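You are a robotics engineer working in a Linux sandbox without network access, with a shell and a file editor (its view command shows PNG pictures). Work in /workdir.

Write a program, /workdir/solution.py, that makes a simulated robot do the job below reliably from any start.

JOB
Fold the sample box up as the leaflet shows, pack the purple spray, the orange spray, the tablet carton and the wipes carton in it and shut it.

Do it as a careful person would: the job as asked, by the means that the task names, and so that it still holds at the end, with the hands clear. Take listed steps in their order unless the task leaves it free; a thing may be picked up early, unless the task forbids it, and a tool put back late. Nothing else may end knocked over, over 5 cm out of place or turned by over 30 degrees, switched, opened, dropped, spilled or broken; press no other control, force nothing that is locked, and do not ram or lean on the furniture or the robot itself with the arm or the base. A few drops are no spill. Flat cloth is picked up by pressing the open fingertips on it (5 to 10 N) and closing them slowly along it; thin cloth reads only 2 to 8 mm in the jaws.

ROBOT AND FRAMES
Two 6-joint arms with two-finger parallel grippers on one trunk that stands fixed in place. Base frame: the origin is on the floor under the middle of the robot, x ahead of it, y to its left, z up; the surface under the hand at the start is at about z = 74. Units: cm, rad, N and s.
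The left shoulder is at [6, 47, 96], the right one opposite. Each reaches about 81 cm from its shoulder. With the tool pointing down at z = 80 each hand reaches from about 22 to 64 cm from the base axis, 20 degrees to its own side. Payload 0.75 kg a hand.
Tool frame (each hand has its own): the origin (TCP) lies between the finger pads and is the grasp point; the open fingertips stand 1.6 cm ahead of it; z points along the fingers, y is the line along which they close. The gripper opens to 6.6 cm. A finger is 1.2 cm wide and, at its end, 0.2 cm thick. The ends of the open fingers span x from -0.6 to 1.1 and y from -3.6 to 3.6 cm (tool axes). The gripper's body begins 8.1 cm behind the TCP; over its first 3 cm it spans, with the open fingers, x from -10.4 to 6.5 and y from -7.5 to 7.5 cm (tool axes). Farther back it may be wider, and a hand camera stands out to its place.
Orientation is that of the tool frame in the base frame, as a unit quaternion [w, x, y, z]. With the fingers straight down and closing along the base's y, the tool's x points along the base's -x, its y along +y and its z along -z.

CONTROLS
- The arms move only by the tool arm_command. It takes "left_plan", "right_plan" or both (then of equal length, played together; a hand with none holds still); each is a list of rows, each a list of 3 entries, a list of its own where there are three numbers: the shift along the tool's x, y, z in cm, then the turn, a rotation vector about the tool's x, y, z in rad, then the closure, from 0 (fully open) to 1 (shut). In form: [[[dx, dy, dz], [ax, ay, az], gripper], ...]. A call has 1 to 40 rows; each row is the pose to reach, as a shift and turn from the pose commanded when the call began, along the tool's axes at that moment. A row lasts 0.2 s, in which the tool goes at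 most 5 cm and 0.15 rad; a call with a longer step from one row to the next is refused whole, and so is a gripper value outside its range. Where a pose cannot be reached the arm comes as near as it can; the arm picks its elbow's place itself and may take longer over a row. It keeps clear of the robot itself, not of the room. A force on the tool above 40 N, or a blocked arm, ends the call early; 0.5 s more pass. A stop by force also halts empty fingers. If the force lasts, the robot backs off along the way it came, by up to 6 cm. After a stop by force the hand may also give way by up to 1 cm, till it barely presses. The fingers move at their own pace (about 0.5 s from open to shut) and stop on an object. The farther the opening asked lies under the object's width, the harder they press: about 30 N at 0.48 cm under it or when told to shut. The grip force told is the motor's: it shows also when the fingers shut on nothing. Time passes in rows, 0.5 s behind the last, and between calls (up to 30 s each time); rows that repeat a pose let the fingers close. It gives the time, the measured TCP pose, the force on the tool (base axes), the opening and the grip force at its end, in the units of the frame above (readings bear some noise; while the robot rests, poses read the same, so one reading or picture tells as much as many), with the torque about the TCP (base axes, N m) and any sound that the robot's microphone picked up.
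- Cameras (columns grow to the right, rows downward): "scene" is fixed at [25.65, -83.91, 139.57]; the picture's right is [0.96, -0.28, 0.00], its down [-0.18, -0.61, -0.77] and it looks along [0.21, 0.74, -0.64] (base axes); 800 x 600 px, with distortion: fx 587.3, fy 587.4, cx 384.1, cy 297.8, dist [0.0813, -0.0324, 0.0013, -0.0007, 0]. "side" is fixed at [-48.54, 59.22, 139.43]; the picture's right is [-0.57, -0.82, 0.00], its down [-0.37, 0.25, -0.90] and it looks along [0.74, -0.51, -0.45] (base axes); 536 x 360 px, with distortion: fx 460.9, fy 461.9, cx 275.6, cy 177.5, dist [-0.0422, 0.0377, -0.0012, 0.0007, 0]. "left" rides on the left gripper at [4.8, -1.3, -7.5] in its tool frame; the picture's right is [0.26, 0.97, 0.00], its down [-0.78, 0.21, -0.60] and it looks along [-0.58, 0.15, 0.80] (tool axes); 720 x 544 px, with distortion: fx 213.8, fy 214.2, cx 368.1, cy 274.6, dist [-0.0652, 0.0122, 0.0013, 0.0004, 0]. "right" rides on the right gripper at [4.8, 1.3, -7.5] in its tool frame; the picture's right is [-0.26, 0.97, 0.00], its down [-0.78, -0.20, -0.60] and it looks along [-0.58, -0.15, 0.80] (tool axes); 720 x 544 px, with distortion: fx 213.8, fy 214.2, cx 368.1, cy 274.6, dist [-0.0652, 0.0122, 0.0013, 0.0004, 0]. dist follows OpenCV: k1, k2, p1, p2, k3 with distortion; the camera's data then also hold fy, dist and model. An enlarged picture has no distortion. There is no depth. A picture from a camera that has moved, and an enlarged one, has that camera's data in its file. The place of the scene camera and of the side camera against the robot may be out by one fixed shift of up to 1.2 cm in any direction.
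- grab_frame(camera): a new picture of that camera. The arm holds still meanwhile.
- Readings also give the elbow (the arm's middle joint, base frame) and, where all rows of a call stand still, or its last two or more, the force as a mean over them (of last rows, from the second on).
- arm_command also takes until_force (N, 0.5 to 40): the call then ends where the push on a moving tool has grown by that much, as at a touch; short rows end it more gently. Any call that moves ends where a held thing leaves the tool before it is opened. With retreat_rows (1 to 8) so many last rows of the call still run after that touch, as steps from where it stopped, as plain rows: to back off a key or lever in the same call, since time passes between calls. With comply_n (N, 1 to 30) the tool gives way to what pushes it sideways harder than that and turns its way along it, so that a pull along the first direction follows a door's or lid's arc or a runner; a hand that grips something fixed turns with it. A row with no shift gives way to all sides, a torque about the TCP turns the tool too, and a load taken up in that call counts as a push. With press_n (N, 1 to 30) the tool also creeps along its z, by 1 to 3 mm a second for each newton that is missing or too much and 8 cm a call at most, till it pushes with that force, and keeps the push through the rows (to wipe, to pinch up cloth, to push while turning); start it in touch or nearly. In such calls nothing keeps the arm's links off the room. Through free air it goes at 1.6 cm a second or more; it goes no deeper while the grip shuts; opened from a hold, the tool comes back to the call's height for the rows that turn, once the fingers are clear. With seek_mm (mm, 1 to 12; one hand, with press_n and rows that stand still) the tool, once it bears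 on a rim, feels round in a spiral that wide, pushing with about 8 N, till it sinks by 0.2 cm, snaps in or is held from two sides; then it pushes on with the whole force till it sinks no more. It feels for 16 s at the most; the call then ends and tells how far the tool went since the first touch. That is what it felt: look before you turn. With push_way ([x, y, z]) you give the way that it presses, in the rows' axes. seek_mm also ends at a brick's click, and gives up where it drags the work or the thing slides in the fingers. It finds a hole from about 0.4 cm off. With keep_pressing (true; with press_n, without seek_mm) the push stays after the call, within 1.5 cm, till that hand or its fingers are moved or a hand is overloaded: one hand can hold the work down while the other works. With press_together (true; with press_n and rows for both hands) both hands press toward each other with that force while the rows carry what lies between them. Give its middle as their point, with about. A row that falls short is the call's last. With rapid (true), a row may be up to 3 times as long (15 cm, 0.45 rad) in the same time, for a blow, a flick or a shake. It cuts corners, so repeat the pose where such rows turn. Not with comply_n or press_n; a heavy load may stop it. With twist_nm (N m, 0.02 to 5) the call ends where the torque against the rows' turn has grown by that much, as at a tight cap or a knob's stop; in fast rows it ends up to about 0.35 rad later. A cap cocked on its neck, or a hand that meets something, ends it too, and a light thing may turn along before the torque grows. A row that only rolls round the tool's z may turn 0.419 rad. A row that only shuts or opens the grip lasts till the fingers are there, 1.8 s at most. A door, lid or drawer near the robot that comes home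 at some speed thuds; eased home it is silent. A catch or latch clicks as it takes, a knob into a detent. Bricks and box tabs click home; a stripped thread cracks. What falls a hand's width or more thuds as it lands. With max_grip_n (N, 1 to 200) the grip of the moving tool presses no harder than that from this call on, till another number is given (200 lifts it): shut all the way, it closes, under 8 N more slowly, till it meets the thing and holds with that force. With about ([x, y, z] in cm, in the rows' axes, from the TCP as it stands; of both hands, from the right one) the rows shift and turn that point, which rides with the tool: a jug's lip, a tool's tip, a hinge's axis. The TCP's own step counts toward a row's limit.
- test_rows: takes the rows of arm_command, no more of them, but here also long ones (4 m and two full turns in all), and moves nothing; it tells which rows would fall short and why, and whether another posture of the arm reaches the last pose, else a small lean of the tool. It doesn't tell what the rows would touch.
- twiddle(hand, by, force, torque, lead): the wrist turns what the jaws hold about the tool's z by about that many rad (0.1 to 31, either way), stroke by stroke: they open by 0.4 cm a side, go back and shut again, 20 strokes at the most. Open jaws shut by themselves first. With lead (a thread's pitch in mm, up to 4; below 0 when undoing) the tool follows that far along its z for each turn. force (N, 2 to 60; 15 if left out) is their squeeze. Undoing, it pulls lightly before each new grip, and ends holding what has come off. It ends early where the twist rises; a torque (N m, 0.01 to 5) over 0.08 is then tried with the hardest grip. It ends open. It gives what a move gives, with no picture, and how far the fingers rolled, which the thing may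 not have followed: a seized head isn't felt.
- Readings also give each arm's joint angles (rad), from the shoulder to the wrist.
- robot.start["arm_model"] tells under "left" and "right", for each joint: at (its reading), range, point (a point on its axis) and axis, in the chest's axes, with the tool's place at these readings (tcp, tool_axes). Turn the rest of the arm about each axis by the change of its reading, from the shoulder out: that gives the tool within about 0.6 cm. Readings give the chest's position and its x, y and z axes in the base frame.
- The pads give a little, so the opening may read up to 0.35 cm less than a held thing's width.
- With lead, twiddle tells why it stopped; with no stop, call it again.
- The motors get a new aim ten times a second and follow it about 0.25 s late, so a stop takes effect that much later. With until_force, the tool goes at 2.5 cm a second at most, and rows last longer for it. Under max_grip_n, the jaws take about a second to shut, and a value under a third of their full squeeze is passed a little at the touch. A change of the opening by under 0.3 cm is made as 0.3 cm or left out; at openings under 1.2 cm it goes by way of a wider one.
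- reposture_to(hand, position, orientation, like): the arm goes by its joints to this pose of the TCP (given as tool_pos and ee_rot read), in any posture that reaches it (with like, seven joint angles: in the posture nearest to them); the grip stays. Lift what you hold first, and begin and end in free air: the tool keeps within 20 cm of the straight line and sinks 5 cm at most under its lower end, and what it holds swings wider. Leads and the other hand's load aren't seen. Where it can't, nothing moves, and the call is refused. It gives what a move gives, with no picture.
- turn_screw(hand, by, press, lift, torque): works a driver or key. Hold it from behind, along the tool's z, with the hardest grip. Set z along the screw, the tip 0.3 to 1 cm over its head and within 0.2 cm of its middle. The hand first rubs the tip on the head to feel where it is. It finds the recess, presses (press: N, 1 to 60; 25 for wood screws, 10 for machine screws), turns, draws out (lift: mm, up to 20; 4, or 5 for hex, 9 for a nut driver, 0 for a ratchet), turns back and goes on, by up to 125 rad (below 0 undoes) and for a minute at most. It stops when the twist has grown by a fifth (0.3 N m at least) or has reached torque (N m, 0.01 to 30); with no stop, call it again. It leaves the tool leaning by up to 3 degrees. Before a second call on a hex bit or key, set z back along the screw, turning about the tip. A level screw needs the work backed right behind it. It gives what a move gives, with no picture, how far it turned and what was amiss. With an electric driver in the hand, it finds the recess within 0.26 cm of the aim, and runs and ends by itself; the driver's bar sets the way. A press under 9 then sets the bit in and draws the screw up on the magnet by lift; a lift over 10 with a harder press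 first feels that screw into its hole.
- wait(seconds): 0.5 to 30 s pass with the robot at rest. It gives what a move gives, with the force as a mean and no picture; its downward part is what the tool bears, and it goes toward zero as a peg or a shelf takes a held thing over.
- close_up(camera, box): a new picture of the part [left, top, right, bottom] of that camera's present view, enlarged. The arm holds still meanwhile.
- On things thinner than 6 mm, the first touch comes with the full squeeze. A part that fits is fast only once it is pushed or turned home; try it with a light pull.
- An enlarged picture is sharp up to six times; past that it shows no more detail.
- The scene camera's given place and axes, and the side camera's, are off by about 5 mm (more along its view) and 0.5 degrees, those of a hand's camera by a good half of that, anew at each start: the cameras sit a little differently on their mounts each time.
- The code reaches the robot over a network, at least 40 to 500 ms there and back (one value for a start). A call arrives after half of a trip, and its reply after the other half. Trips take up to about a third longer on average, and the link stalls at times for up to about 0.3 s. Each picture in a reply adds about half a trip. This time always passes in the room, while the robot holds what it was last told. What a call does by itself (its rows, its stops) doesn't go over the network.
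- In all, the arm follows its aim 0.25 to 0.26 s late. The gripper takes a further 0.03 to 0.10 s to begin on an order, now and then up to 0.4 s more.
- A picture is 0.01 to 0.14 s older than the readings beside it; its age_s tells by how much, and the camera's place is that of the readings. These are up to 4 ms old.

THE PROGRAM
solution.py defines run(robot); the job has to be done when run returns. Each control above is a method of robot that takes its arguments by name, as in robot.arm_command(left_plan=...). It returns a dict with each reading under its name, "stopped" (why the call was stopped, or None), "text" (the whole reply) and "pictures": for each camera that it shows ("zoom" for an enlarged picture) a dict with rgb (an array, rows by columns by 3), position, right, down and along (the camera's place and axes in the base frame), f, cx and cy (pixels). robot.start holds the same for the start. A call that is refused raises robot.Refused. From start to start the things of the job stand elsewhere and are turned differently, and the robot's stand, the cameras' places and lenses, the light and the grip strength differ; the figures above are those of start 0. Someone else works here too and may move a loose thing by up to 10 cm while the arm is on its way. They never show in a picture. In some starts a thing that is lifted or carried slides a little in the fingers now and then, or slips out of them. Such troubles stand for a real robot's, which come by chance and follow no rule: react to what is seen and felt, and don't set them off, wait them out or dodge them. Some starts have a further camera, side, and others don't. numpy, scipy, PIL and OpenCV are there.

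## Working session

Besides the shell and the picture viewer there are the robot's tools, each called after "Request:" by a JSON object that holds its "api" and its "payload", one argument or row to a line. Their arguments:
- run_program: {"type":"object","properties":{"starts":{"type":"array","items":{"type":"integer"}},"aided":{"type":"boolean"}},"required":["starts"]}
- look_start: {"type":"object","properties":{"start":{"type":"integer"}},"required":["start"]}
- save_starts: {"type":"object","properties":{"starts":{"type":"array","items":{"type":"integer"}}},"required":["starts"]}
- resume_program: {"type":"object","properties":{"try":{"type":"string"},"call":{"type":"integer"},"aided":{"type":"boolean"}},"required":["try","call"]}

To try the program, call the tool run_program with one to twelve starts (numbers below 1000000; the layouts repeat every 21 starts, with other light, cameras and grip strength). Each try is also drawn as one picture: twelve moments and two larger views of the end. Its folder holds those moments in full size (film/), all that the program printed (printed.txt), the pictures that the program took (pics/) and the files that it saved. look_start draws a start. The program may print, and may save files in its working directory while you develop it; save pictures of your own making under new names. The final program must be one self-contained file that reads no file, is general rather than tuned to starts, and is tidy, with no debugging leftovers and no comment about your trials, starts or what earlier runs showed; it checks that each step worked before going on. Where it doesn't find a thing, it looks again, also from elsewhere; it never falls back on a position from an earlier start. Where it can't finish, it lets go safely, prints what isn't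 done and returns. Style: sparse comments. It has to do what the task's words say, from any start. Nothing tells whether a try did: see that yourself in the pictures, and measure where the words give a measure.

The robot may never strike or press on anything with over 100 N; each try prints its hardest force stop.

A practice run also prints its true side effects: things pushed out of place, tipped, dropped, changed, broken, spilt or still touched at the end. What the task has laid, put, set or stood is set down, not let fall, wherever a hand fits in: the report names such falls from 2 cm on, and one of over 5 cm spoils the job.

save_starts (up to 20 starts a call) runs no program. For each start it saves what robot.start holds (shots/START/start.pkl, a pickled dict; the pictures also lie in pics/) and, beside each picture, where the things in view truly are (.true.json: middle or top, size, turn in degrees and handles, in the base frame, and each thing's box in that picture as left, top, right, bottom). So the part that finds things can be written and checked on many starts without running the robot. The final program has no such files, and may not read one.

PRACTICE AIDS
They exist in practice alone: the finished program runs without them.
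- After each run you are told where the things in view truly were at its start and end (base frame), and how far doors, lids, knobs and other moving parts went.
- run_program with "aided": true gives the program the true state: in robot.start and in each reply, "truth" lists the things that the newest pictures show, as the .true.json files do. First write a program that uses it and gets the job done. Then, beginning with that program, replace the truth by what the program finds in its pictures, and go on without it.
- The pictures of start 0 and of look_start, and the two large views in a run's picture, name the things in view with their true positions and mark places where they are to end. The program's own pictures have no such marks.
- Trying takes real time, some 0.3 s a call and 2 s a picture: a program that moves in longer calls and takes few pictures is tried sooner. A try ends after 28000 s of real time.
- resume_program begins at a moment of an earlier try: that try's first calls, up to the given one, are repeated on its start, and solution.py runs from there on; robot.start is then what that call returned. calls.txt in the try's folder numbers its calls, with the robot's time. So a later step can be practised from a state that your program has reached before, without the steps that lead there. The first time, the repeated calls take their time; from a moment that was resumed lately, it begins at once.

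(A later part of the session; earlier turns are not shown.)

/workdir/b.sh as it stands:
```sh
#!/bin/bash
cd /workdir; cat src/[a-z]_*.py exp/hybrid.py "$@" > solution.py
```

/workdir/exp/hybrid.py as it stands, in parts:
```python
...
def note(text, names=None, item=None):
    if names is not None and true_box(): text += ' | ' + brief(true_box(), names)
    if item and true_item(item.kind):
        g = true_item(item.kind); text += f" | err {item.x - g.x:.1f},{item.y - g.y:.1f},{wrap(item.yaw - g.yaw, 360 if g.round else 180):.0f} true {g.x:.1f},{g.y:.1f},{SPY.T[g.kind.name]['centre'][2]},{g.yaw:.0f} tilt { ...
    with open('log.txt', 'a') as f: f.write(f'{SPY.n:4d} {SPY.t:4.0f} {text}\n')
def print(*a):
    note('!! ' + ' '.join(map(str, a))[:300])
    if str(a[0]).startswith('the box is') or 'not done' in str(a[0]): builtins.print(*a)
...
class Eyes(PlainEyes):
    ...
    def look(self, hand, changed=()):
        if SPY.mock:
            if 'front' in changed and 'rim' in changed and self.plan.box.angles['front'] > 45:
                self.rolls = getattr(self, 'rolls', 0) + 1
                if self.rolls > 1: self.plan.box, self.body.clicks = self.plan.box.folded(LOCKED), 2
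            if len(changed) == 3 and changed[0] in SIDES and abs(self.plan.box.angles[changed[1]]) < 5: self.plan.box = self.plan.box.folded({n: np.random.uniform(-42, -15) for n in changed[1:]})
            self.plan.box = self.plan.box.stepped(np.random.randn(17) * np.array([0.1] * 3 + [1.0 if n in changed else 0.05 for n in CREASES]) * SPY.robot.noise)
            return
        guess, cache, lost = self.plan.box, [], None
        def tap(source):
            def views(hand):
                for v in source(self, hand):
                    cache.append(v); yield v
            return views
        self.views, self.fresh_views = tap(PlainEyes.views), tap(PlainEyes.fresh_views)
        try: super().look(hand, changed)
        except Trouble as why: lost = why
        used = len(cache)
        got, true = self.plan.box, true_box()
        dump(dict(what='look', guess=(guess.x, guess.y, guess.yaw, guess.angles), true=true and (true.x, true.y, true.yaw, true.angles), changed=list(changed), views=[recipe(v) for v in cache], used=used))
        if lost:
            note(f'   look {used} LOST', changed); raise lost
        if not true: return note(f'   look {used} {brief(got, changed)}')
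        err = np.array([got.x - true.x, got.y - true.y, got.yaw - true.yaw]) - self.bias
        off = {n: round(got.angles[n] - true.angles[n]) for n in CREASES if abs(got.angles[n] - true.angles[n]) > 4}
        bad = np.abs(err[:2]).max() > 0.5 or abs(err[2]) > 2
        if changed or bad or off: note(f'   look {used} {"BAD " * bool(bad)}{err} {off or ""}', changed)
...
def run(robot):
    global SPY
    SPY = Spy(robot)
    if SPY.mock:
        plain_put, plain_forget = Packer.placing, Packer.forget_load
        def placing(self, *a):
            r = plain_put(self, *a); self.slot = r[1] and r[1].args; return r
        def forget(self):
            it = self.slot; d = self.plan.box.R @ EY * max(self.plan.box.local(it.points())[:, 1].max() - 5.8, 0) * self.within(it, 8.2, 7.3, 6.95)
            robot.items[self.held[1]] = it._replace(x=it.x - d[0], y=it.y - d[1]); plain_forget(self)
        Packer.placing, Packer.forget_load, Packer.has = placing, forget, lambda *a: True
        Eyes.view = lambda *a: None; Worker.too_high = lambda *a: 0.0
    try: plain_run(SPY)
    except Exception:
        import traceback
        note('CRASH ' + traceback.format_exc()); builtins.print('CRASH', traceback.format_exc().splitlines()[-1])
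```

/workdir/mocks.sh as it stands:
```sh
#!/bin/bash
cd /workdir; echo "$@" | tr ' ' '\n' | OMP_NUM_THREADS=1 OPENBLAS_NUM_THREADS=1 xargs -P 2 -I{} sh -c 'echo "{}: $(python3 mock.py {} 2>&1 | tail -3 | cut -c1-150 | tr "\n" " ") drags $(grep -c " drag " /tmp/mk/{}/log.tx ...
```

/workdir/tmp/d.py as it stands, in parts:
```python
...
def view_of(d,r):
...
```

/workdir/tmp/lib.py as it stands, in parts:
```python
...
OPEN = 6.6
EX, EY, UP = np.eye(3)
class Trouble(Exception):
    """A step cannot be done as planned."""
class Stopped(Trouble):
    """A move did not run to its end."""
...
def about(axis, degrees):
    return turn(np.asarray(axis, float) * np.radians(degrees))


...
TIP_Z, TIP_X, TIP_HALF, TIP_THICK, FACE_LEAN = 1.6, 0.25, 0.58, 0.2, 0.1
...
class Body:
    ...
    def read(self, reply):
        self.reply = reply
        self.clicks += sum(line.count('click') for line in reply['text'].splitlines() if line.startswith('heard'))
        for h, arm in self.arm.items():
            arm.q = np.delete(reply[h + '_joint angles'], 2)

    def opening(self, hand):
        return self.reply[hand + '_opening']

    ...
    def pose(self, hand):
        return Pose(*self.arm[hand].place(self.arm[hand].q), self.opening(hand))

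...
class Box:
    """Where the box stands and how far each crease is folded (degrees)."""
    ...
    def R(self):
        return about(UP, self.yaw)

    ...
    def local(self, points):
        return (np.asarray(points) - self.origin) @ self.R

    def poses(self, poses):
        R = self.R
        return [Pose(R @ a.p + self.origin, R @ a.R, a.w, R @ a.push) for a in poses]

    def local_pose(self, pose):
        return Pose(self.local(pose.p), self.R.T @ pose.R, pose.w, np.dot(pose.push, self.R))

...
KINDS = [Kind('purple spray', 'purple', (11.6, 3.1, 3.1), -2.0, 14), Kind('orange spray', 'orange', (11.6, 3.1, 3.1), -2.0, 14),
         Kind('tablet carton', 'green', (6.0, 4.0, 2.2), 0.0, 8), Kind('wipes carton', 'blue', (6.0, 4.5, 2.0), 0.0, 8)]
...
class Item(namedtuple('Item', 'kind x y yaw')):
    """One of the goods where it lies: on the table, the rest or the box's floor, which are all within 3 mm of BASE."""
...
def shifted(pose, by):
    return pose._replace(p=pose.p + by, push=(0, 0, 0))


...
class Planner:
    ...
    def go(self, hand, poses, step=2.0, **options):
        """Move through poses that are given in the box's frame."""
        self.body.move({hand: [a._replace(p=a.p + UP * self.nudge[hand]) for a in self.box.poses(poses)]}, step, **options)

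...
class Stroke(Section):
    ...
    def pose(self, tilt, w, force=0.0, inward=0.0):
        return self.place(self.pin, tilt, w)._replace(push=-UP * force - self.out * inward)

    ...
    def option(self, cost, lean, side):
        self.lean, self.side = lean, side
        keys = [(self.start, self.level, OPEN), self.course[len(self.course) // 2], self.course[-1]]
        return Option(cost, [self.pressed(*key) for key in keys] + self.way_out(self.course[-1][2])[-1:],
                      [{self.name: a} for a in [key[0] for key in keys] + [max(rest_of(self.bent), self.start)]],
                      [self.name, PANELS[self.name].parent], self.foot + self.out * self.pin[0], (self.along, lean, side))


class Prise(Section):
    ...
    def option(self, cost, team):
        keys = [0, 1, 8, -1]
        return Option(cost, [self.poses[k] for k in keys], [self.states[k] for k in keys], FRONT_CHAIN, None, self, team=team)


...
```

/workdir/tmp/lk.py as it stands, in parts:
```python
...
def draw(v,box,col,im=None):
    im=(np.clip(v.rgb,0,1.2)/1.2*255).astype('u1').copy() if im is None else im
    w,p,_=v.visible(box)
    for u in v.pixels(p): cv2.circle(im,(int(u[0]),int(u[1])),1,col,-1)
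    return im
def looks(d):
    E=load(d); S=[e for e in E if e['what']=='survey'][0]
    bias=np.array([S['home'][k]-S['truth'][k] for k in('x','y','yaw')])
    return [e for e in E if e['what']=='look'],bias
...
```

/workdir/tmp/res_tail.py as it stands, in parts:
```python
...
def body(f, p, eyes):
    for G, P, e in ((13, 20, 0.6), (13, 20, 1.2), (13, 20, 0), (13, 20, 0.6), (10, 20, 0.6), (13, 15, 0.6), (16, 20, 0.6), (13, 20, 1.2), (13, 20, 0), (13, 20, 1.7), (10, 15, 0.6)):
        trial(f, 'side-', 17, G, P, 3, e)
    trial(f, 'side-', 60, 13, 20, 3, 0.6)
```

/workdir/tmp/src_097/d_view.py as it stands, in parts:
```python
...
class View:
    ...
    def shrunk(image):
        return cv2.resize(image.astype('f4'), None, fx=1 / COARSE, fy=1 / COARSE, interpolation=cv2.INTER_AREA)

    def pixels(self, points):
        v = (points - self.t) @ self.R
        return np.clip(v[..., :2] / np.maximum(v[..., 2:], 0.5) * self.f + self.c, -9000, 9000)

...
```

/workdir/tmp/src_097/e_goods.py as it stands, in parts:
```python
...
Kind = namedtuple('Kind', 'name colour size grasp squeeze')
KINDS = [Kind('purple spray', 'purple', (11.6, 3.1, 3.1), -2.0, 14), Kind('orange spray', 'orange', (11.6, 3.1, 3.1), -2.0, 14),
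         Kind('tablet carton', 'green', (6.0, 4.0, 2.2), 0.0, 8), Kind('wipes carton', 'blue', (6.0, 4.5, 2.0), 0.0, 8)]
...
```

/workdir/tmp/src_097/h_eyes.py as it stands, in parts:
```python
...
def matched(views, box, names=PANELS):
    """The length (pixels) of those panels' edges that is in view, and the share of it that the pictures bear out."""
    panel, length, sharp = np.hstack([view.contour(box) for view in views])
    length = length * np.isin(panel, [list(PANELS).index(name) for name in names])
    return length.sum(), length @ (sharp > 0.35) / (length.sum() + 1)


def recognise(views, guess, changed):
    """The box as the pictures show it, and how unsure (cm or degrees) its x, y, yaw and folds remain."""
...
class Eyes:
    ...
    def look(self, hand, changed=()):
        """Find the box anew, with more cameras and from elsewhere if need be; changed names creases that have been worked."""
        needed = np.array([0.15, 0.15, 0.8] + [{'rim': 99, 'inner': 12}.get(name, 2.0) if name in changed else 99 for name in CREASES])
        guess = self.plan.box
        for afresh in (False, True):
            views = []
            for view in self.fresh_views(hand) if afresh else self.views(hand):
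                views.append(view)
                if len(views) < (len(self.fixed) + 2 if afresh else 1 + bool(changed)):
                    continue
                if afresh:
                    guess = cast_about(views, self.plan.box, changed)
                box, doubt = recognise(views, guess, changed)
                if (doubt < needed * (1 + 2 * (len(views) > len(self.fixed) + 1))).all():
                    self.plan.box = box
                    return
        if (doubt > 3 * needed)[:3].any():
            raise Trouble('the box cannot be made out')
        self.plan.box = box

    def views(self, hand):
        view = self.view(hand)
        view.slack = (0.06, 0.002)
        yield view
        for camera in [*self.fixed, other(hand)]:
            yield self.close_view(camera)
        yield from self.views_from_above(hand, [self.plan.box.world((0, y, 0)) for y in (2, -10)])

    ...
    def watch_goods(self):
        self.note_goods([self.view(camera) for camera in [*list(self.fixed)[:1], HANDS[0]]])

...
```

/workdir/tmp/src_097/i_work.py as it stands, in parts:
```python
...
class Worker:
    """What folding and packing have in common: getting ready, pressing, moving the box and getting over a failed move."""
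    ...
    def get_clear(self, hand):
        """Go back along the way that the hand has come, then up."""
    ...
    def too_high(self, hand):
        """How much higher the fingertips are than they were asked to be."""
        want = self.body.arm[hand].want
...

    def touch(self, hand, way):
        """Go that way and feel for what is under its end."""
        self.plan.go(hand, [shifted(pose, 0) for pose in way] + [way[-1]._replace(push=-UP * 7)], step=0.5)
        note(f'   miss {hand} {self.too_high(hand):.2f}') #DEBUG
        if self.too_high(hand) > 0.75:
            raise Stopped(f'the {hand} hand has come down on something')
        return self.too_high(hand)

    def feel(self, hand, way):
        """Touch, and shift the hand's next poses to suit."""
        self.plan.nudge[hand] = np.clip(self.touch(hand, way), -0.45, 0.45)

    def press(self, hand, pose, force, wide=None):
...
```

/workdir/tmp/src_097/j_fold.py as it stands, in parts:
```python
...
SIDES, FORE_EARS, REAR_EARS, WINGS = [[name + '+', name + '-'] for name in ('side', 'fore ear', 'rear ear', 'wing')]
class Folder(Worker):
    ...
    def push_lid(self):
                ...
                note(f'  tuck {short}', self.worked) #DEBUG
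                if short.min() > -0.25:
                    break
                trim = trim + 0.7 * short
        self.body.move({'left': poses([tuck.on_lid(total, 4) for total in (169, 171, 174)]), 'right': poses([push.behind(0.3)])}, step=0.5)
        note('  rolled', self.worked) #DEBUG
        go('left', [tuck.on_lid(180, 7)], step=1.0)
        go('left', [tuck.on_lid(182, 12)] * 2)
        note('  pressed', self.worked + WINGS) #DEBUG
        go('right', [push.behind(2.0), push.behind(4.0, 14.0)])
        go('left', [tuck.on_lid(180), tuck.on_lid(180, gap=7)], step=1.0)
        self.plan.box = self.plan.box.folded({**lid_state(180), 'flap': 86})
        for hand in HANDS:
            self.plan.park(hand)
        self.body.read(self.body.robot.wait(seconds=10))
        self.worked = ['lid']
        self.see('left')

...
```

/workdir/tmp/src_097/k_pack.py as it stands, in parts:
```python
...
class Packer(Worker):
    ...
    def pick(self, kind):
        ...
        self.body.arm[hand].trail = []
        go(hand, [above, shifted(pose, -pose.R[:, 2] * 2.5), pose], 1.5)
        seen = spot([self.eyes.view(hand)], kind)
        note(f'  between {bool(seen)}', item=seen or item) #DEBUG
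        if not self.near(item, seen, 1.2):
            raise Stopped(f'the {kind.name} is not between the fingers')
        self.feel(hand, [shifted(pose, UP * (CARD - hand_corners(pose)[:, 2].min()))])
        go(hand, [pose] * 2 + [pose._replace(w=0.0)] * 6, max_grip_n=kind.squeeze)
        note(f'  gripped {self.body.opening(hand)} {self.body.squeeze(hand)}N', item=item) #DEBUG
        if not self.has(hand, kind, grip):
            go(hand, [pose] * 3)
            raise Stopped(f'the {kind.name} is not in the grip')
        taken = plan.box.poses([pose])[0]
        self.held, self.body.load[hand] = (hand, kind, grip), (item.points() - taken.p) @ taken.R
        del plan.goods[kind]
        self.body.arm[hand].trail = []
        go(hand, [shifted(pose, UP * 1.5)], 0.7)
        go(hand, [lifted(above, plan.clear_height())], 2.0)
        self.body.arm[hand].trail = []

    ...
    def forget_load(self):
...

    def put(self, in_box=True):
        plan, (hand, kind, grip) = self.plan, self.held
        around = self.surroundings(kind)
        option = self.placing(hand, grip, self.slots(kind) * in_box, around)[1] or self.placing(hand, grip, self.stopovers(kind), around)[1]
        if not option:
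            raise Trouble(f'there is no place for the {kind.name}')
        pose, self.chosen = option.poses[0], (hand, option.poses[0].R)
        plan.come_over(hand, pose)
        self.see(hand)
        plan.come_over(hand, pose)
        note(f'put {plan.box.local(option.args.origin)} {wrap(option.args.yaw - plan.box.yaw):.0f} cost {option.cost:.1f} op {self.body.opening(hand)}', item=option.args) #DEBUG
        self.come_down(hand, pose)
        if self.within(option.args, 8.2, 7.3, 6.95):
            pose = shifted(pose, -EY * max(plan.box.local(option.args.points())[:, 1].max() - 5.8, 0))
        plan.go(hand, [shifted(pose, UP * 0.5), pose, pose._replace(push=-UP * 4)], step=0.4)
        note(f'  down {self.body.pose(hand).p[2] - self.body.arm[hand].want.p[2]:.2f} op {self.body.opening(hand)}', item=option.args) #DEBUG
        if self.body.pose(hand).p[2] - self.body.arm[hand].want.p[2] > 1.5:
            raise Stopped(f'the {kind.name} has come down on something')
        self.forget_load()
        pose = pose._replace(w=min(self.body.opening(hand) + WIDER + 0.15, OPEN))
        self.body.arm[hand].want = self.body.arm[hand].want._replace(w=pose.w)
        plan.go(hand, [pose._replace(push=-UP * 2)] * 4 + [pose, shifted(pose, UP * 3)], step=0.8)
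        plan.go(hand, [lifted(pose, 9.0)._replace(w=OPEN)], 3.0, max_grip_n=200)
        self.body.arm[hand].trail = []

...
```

```bash
cd /workdir; python3 - <<'EOF'
p='src/d_view.py'; s=open(p).read()
s=s.replace('''    def pixels(self, points):
        v = (points''','''    def without(self, things):
        """The view with those things, each given by its points, blanked out."""
        view, mask = copy.copy(self), np.ones_like(self.free)
        for points in things:
            if ((points - self.t) @ self.R[:, 2]).min() > 2:
                cv2.fillConvexPoly(mask, cv2.convexHull(self.pixels(points).astype('i4')), 0)
        mask = cv2.erode(mask, np.ones((11, 11)))
        view.free, view.lit, view.near_card = self.free * mask, self.lit * mask, self.near_card * mask
        view.card = self.card * self.shrunk(mask)
        return view

    def pixels(self, points):
        v = (points''')
open(p,'w').write(s)
p='src/h_eyes.py'; s=open(p).read()
s=s.replace('''                views.append(view)
                if len(views) < (len''','''                views.append(view.without(self.clutter()))
                if len(views) < (len''')
s=s.replace('''    def views(self, hand):
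        view = self.view(hand)''','''    def clutter(self):
        """The goods that are packed or held, whose edges could be taken for the box's."""
        return [item.points() for item in self.plan.packed.values()] + [
            load * 1.1 @ self.body.pose(hand).R.T + self.body.pose(hand).p for hand, load in self.body.load.items()]

    def views(self, hand):
        view = self.view(hand)''')
open(p,'w').write(s)
p='exp/hybrid.py'; s=open(p).read()
s=s.replace("changed=list(changed), views=","changed=list(changed), clutter=self.clutter(), views=")
open(p,'w').write(s)
EOF
./lib.sh; cat > tmp/lk2.py <<'EOF'
from tmp.lk import *
d='runs/097_start21'; L,bias=looks(d)
packed=[Item(KINDS[0],31.0,-5.8,169),Item(KINDS[1],31.3,-2.0,-11),Item(KINDS[2],37.2,2.0,170)]
for call,xy in ((1414,(28.7,4.1)),(1451,(28.6,4.6)),(1510,(28.9,5.0))):
    e=min(L,key=lambda e:abs(e['views'][-1]['call']-call))
    load=Item(KINDS[3],*xy,79).points()+[0,0,6.5]
    vs=[view_of(d,r).without([i.points() for i in packed]+[load]) for r in e['views']]; guess=Box(*e['guess']); true=Box(*(np.array(e['true'][:3])+bias),e['true'][3])
    for n in range(1,len(vs)+1):
        box,doubt=recognise([copy.copy(v) for v in vs[:n]],guess,e['changed'])
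        print(call,n,np.array([box.x-true.x,box.y-true.y,box.yaw-true.yaw]),doubt[:3],np.array(matched(vs[:n],box)),np.array(matched(vs[:n],true)))
Image.fromarray(np.hstack([cv2.resize((draw(v,box,(255,0,0),draw(v,true,(0,255,0)))*(0.4+0.6*v.free[...,None])).astype('u1'),(720,544)) for v in vs[:2]])).save('tmp/m.png')
EOF
PYTHONPATH=$PYTHONPATH:. python3 tmp/lk2.py
```

```text
1414 1 [-0.51 -1.06  0.04] [0.1  0.19 0.51] [782.14   0.87] [750.65   0.88]
1414 2 [-0.09  0.02  0.6 ] [0.1  0.12 0.21] [1732.04    0.82] [1715.51    0.69]
1451 1 [-0.24 -0.08 -0.04] [0.3  1.47 0.59] [672.     0.94] [576.     0.98]
1451 2 [-0.19 -0.07  0.64] [0.11 0.38 0.21] [1526.08    0.74] [1502.2     0.72]
1510 1 [ 0.21  1.13 -0.62] [0.11 0.25 0.58] [708.86   0.76] [574.82   0.9 ]
1510 2 [-0.05 -0.25  0.54] [0.11 0.38 0.21] [1464.15    0.91] [1532.51    0.67]
```

View /workdir/tmp/m.png

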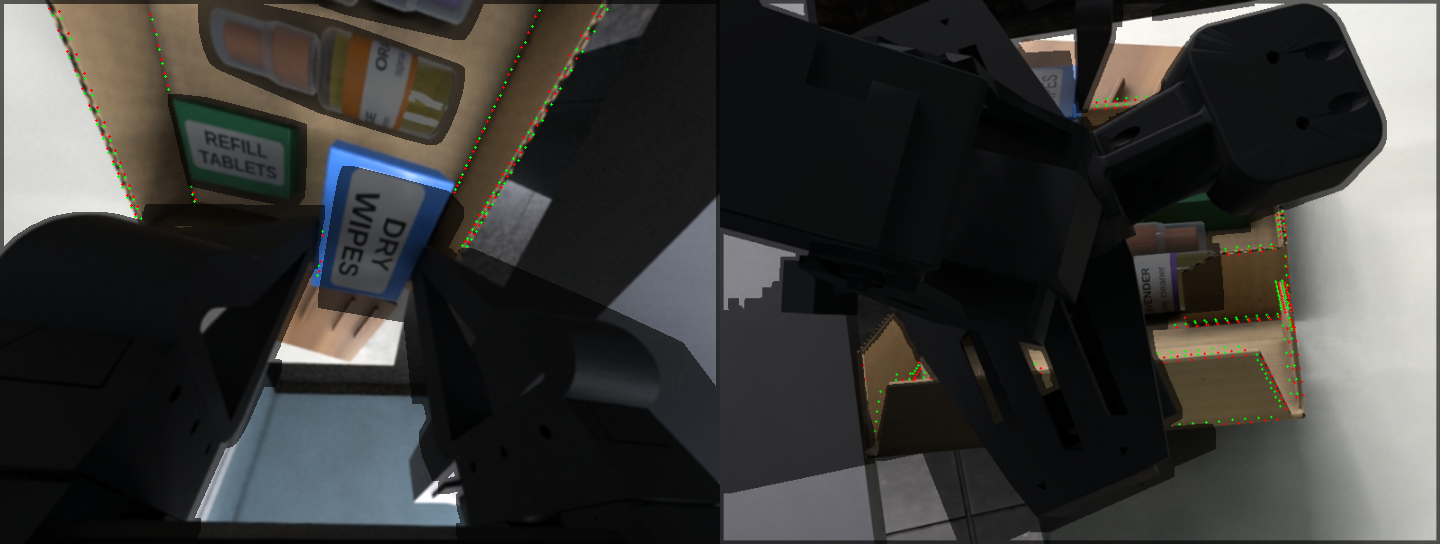

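```bash
cd /workdir; python3 - <<'EOF'
p='src/h_eyes.py'; s=open(p).read()
s=s.replace("else 1 + bool(changed)):","else 1 + bool(changed or self.body.load)):").replace("load * 1.1 @","load * 1.2 @")
open(p,'w').write(s)
p='src/i_work.py'; s=open(p).read()
s=s.replace('''    def touch(self, hand, way):
        """Go that way and feel for what is under its end."""
        self.plan.go(hand, [shifted(pose, 0) for pose in way] + [way[-1]._replace(push=-UP * 7)], step=0.5)
        note(f'   miss {hand} {self.too_high(hand):.2f}') #DEBUG
        if self.too_high(hand) > 0.75:
            raise Stopped(f'the {hand} hand has come down on something')
        return self.too_high(hand)

    def feel(self, hand, way):
        """Touch, and shift the hand's next poses to suit."""
        self.plan.nudge[hand] = np.clip(self.touch(hand, way), -0.45, 0.45)
''','''    def astray(self, hand):
        """How far sideways the fingertips are from where they were asked to be."""
        here, want = self.body.pose(hand), self.body.arm[hand].want
        return (here.p - want.p + (here.R - want.R)[:, 2] * TIP_Z) * [1, 1, 0]

    def feel(self, hand, way):
        """Go that way, feel for what is under its end and shift the hand's next poses to suit."""
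        self.plan.go(hand, [shifted(pose, 0) for pose in way] + [way[-1]._replace(push=-UP * 7)], step=0.5)
        note(f'   miss {hand} {self.too_high(hand):.2f} {self.astray(hand)[:2]}') #DEBUG
        if self.too_high(hand) > 0.75:
            raise Stopped(f'the {hand} hand has come down on something')
        self.plan.nudge[hand] = np.clip(self.too_high(hand), -0.45, 0.45)
''')
open(p,'w').write(s)
p='src/k_pack.py'; s=open(p).read()
s=s.replace('''        taken = plan.box.poses([pose])[0]
''','''        taken, grip = self.body.pose(hand), grip._replace(along=grip.along + self.astray(hand) @ about(UP, item.yaw + grip.spin)[:, 0])
''')
s=s.replace('''max(plan.box.local(option.args.points())[:, 1].max() - 5.8, 0))
        plan.go(hand, [shifted(pose, UP * 0.5), pose, pose._replace(push=-UP * 4)], step=0.4)
        note(f'  down {self.body.pose(hand).p[2] - self.body.arm[hand].want.p[2]:.2f} op {self.body.opening(hand)}', item=option.args) #DEBUG
        if self.body.pose(hand).p[2] - self.body.arm[hand].want.p[2] > 1.5:
''','''max(plan.box.local(option.args.points())[:, 1].max() - 5.4, 0))
        plan.go(hand, [shifted(pose, UP * 0.5)], step=0.4)
        off = self.astray(hand) @ plan.box.R
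        pose = shifted(pose, -np.clip(off, -0.7, 0.7) * (np.abs(off) > 0.3))
        plan.go(hand, [shifted(pose, UP * 0.3), pose, pose._replace(push=-UP * 4)], step=0.4)
        note(f'  down {self.too_high(hand):.2f} off {off[:2]} {(self.astray(hand) @ plan.box.R)[:2]} op {self.body.opening(hand)}', item=option.args) #DEBUG
        if self.too_high(hand) > 1.5:
''')
s=s.replace("note(f'  gripped {self.body.opening(hand)} {self.body.squeeze(hand)}N', item=item)","note(f'  gripped {self.body.opening(hand)} {self.body.squeeze(hand)}N {self.astray(hand)[:2]}', item=item)")
open(p,'w').write(s)
p='src/j_fold.py'; s=open(p).read()
s=s.replace('''        note('  pressed', self.worked + WINGS) #DEBUG
''','''        note(f'  pressed {self.too_high("left"):.2f}', self.worked + WINGS) #DEBUG
''')
open(p,'w').write(s)
p='exp/hybrid.py'; s=open(p).read()
s=s.replace("max() - 5.8, 0)","max() - 5.4, 0)").replace("Worker.too_high = lambda *a: 0.0","Worker.too_high = lambda *a: 0.0; Worker.astray = lambda *a: np.zeros(3)")
open(p,'w').write(s)
EOF
cat > exp/slip.py <<'EOF'

Folder.fold = lambda self: None
def exp_pack(self):
    plan = self.plan
    self.eyes.watch_goods()
    for n, squeeze in enumerate([28, 28, 28, 28, 14, 14, 14, 14]):
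        kind0 = KINDS[n % 2]; kind = kind0._replace(squeeze=squeeze); KINDS[n % 2] = kind
        plan.goods = {k: v for k, v in plan.goods.items() if k.name != kind.name}
        note(f'== squeeze {squeeze}')
        try:
            self.pick(kind)
            hand, _, grip = self.held
            up = plan.box.local_pose(self.body.arm[hand].want); up = shifted(up, -UP * plan.nudge[hand])
            note(f'  top op {self.body.opening(hand)} {self.body.squeeze(hand)}', item=self.last_item)
            plan.go(hand, [shifted(up, UP * 2), up] * 3, 1.0)
            note(f'  carried op {self.body.opening(hand)} {self.body.squeeze(hand)}', item=self.last_item)
            pose = self.last_pose
            plan.go(hand, [shifted(pose, UP * 1.5)], 2.0); plan.go(hand, [shifted(pose, UP * 0.1)], 0.5)
            self.forget_load()
            plan.go(hand, [shifted(pose, UP * 0.1)] * 4 + [shifted(pose, UP * 8)])
        except Trouble as why:
            print(why); self.forget_load(); self.get_clear('left')
        plan.go('left', [plan.box.local_pose(self.body.pose('left'))._replace(w=OPEN)], max_grip_n=200)
        self.eyes.watch_goods()
    raise Trouble('experiment over')
Packer.pack = exp_pack
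plain_approach = Packer.approach
def approach(self, item, grip, roll):
    r = plain_approach(item, grip, roll); self.last_item, self.last_pose = item, self.plan.box.local_pose(r[1]); return r
Packer.approach = approach
EOF
./b.sh exp/slip.py; ./mocks.sh 11; grep -E "!!|CRASH" -A3 /tmp/mk/11/log.txt | head
```

```text
11: CRASH AttributeError: 'NoneType' object has no attribute 'points' mock ok 184.00000000000006 66  drags 0 puts 0 !! 0
 105  184 CRASH Traceback (most recent call last):
  File "/workdir/solution.py", line 2454, in run
    try: plain_run(SPY)
         ~~~~~~~~~^^^^^
```

```bash
cd /workdir; grep -A30 CRASH /tmp/mk/11/log.txt | grep -v "\^" | tail -12
```

```text
 105  184 CRASH Traceback (most recent call last):
  File "/workdir/solution.py", line 2454, in run
    try: plain_run(SPY)
  File "/workdir/solution.py", line 2333, in run
    step()
  File "/workdir/solution.py", line 2476, in exp_pack
    self.forget_load()
  File "/workdir/solution.py", line 2450, in forget
    it = self.slot; d = self.plan.box.R @ EY * max(self.plan.box.local(it.points())[:, 1].max() - 5.4, 0) * self.within(it, 8.2, 7.3, 6.95)
AttributeError: 'NoneType' object has no attribute 'points'
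```

Request:
{"api": "run_program", "payload": {
  "starts": [32],
  "aided": true
}}

```text
start 32: the program ran to its end; ended at 506 s after 363 calls; force stops 0; side effects: none; picture: runs/098_start32/film.png
truly, at the start (base frame, cm): sample box middle [46.0, -11.4, 74.1], turned -154.0 degrees; purple spray middle [35.3, 20.0, 76.1], turned -87.0 degrees; sample box inside top [46.1, -11.5, 74.3], turned -154.0 degrees; orange spray middle [35.6, 13.6, 76.1], turned -87.0 degrees; tablet carton middle [48.8, 21.5, 75.1], turned 118.0 degrees; wipes carton middle [57.4, 19.8, 75.0], turned 63.0 degrees; sample box right front ear middle [30.5, -6.9, 74.1], turned to -0.0 degrees (shut 90.0, open 0.0); sample box front wall middle [41.4, -1.8, 74.1], turned to -0.0 degrees (shut 90.0, open 0.0); sample box wall top middle [40.2, 0.6, 74.1], turned to -0.0 degrees (shut 90.0, open 0.0); bottle rest middle [35.4, 16.8, 74.6], turned -87.0 degrees; sample box right side middle [35.1, -16.6, 74.1], turned to 0.0 degrees (shut 90.0, open 0.0); sample box inner wall middle [39.1, 3.1, 74.1], turned to 0.0 degrees (shut 90.0, open 0.0); sample box right back ear middle [39.6, -26.1, 74.1], turned to 0.0 degrees (shut 90.0, open 0.0); sample box left front ear middle [52.2, 3.5, 74.1], turned to -0.0 degrees (shut 90.0, open 0.0); sample box back wall middle [50.5, -20.9, 74.1], turned to -0.0 degrees (shut 90.0, open 0.0); sample box left side middle [56.9, -6.2, 74.1], turned to 0.0 degrees (shut 90.0, open 0.0)
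truly, at the end (base frame, cm): sample box middle [46.0, -11.4, 74.1], turned -154.0 degrees; purple spray middle [36.3, 22.6, 76.1], turned -89.0 degrees; sample box inside top [46.1, -11.5, 74.3], turned -154.0 degrees; orange spray middle [36.5, 16.1, 76.1], turned -89.0 degrees; tablet carton middle [48.8, 21.5, 75.1], turned 118.0 degrees; wipes carton middle [57.4, 19.8, 75.0], turned 63.0 degrees; sample box right back ear middle [39.6, -26.1, 74.1], turned to 0.0 degrees (shut 90.0, open 0.0); sample box right lid wing middle [45.0, -35.0, 74.1], turned to 0.0 degrees (shut 90.0, open 0.0); bottle rest middle [36.2, 19.4, 74.6], turned -89.0 degrees; sample box right side middle [35.1, -16.6, 74.1], turned to 0.0 degrees (shut 90.0, open 0.0); sample box back wall middle [50.5, -20.9, 74.1], turned to -0.0 degrees (shut 90.0, open 0.0); sample box right front ear middle [30.5, -6.9, 74.1], turned to -0.0 degrees (shut 90.0, open 0.0); sample box lid middle [54.9, -30.0, 74.1], turned to 0.0 degrees (shut 90.0, open 0.0); sample box lid flap middle [59.0, -38.7, 74.1], turned to 0.0 degrees (shut 90.0, open 0.0); sample box inner wall middle [39.1, 3.1, 74.1], turned to 0.0 degrees (shut 90.0, open 0.0); folded teal t-shirt middle [47.6, -67.0, 76.9], turned -89.0 degrees
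truly, parts that move: sample box right front ear turns from 90 (shut) to 0 (open) degrees: -0 at the start, -0 to -0 on the way, -0 at the end; sample box front wall turns from 90 (shut) to 0 (open) degrees: -0 at the start, -0 to -0 on the way, -0 at the end; sample box wall top turns from 90 (shut) to 0 (open) degrees: -0 at the start, -0 to -0 on the way, -0 at the end; sample box right side turns from 90 (shut) to 0 (open) degrees: 0 at the start, 0 to 0 on the way, 0 at the end; sample box inner wall turns from 90 (shut) to 0 (open) degrees: 0 at the start, 0 to 0 on the way, 0 at the end; sample box right back ear turns from 90 (shut) to 0 (open) degrees: 0 at the start, 0 to 0 on the way, 0 at the end; sample box left front ear turns from 90 (shut) to 0 (open) degrees: -0 at the start, -0 to -0 on the way, -0 at the end; sample box back wall turns from 90 (shut) to 0 (open) degrees: -0 at the start, -0 to -0 on the way, -0 at the end
experiment over; not done: packing it, shutting it
```

```bash
cd /workdir; grep -v register runs/098_start32/log.txt | tail -n +5 | grep -v between | cut -c1-170 | sed 's/(Grip(spin=//; s/, width=3.1), 0)//'
```

```text
 114  173 == squeeze 28
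 121  187 pick left purple spray 0, lean=0, along=0 | err 0.6,-0.0,1 true 35.3,20.0,76.1,3 tilt 90
 126  194    miss left 0.24 [-0.06  0.14]
 128  198   gripped 2.9 26.3N [-0.18  0.26] | err 0.6,-0.4,1 true 35.3,20.4,76.2,3 tilt 90
 132  202   top op 2.9 26.5 | err 0.3,-0.0,1 true 35.6,20.0,84.4,3 tilt 90
 134  206   carried op 2.9 26.7 | err 0.5,-0.3,1 true 35.4,20.3,83.8,3 tilt 90
 144  217 == squeeze 28
 151  225 pick left orange spray 0, lean=0, along=0 | err 0.6,-0.0,1 true 35.7,14.0,76.1,3 tilt 90
 156  232    miss left 0.14 [-0.04  0.34]
 158  236   gripped 2.9 26.1N [-0.05  0.35] | err 0.5,-0.5,1 true 35.8,14.5,76.2,3 tilt 90
 162  240   top op 2.9 26.7 | err 0.1,-0.2,1 true 36.2,14.2,84.3,3 tilt 89
 164  244   carried op 2.9 26.7 | err 0.4,-0.5,1 true 35.9,14.5,83.7,3 tilt 90
 174  255 == squeeze 28
 181  264 pick left purple spray 0, lean=0, along=0 | err 0.8,-0.2,1 true 35.5,20.9,76.1,2 tilt 90
 186  271    miss left 0.28 [0.02 0.14]
 188  275   gripped 2.9 26.1N [-0.15  0.3 ] | err 0.8,-0.5,1 true 35.5,21.2,76.2,2 tilt 90
 192  279   top op 2.9 26.0 | err 0.4,-0.2,1 true 35.9,20.9,84.4,2 tilt 90
 194  283   carried op 2.9 25.6 | err 0.6,-0.5,1 true 35.7,21.2,84.0,2 tilt 90
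 204  294 == squeeze 28
 211  303 pick left orange spray 0, lean=0, along=0 | err 0.7,-0.1,-0 true 35.8,14.9,76.1,2 tilt 90
 216  310    miss left 0.18 [-0.11  0.19]
 218  314   gripped 2.9 26.0N [-0.25  0.31] | err 0.7,-0.4,0 true 35.8,15.2,76.2,1 tilt 90
 222  318   top op 2.9 26.2 | err 0.4,-0.1,0 true 36.1,14.9,84.4,1 tilt 90
 224  322   carried op 2.9 26.3 | err 0.5,-0.4,0 true 36.0,15.2,84.1,1 tilt 90
 234  332 == squeeze 14
 241  341 pick left purple spray 0, lean=0, along=0 | err 0.8,-0.2,0 true 35.6,21.7,76.1,1 tilt 90
 246  348    miss left 0.22 [-0.18  0.06]
 248  353   gripped 2.94 12.2N [-0.32  0.24] | err 0.8,-0.5,0 true 35.6,22.0,76.2,1 tilt 90
 252  357   top op 2.94 12.5 | err 0.5,0.0,0 true 35.9,21.5,84.1,1 tilt 90
 254  361   carried op 2.94 12.5 | err 0.6,-0.2,0 true 35.8,21.7,83.7,1 tilt 90
 264  371 == squeeze 14
 271  380 pick left orange spray 0, lean=0, along=0 | err 0.8,-0.1,0 true 36.0,15.3,76.1,1 tilt 90
 276  386    miss left 0.24 [-0.12 -0.03]
 278  391   gripped 2.94 11.8N [-0.2   0.16] | err 0.7,-0.3,0 true 36.1,15.5,76.2,1 tilt 90
 282  395   top op 2.94 11.2 | err 0.5,-0.0,0 true 36.3,15.2,84.0,1 tilt 90
 284  399   carried op 2.94 12.1 | err 0.5,-0.2,0 true 36.3,15.4,83.6,1 tilt 90
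 294  410 == squeeze 14
 301  418 pick left purple spray 0, lean=0, along=0 | err 0.7,-0.1,-0 true 35.9,21.9,76.1,1 tilt 90
 306  425    miss left 0.22 [0.06 0.19]
 308  430   gripped 2.94 12.8N [-0.29  0.33] | err 0.6,-0.5,1 true 36.0,22.3,76.2,0 tilt 90
 312  434   top op 2.94 12.8 | err 0.1,-0.3,-0 true 36.5,22.1,84.1,1 tilt 89
 314  438   carried op 2.94 13.1 | err 0.4,-0.5,-0 true 36.2,22.3,83.7,1 tilt 90
 324  449 == squeeze 14
 331  458 pick left orange spray 0, lean=0, along=0 | err 0.7,-0.1,2 true 36.3,15.8,76.1,0 tilt 90
 336  465    miss left 0.28 [0.13 0.12]
 338  470   gripped 2.97 12.6N [0.03 0.33] | err 0.7,-0.5,2 true 36.3,16.2,76.2,0 tilt 90
 342  474   top op 2.94 11.9 | err 0.4,-0.2,0 true 36.6,15.9,84.2,1 tilt 89
 344  478   carried op 2.94 12.5 | err 0.5,-0.6,0 true 36.5,16.3,83.6,1 tilt 90
 354  488 !! experiment over; not done: packing it, shutting it
```

```bash
cd /workdir; sed -i 's/(11.6, 3.1, 3.1), -2.0, 14)/(11.6, 3.1, 3.1), -2.2, 18)/g' src/e_goods.py; ./b.sh; ./mocks.sh 8 10 12 14
```

```text
8: the box is folded, packed and shut mock ok 1489.1999999999987 582  drags 7 puts 4 !! 1
10: the box is folded, packed and shut mock ok 1545.7999999999986 601  drags 8 puts 4 !! 1
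12: the box is folded, packed and shut mock ok 1427.399999999999 574  drags 7 puts 4 !! 1
14: the box is folded, packed and shut mock ok 1546.199999999998 603  drags 5 puts 5 !! 1
```

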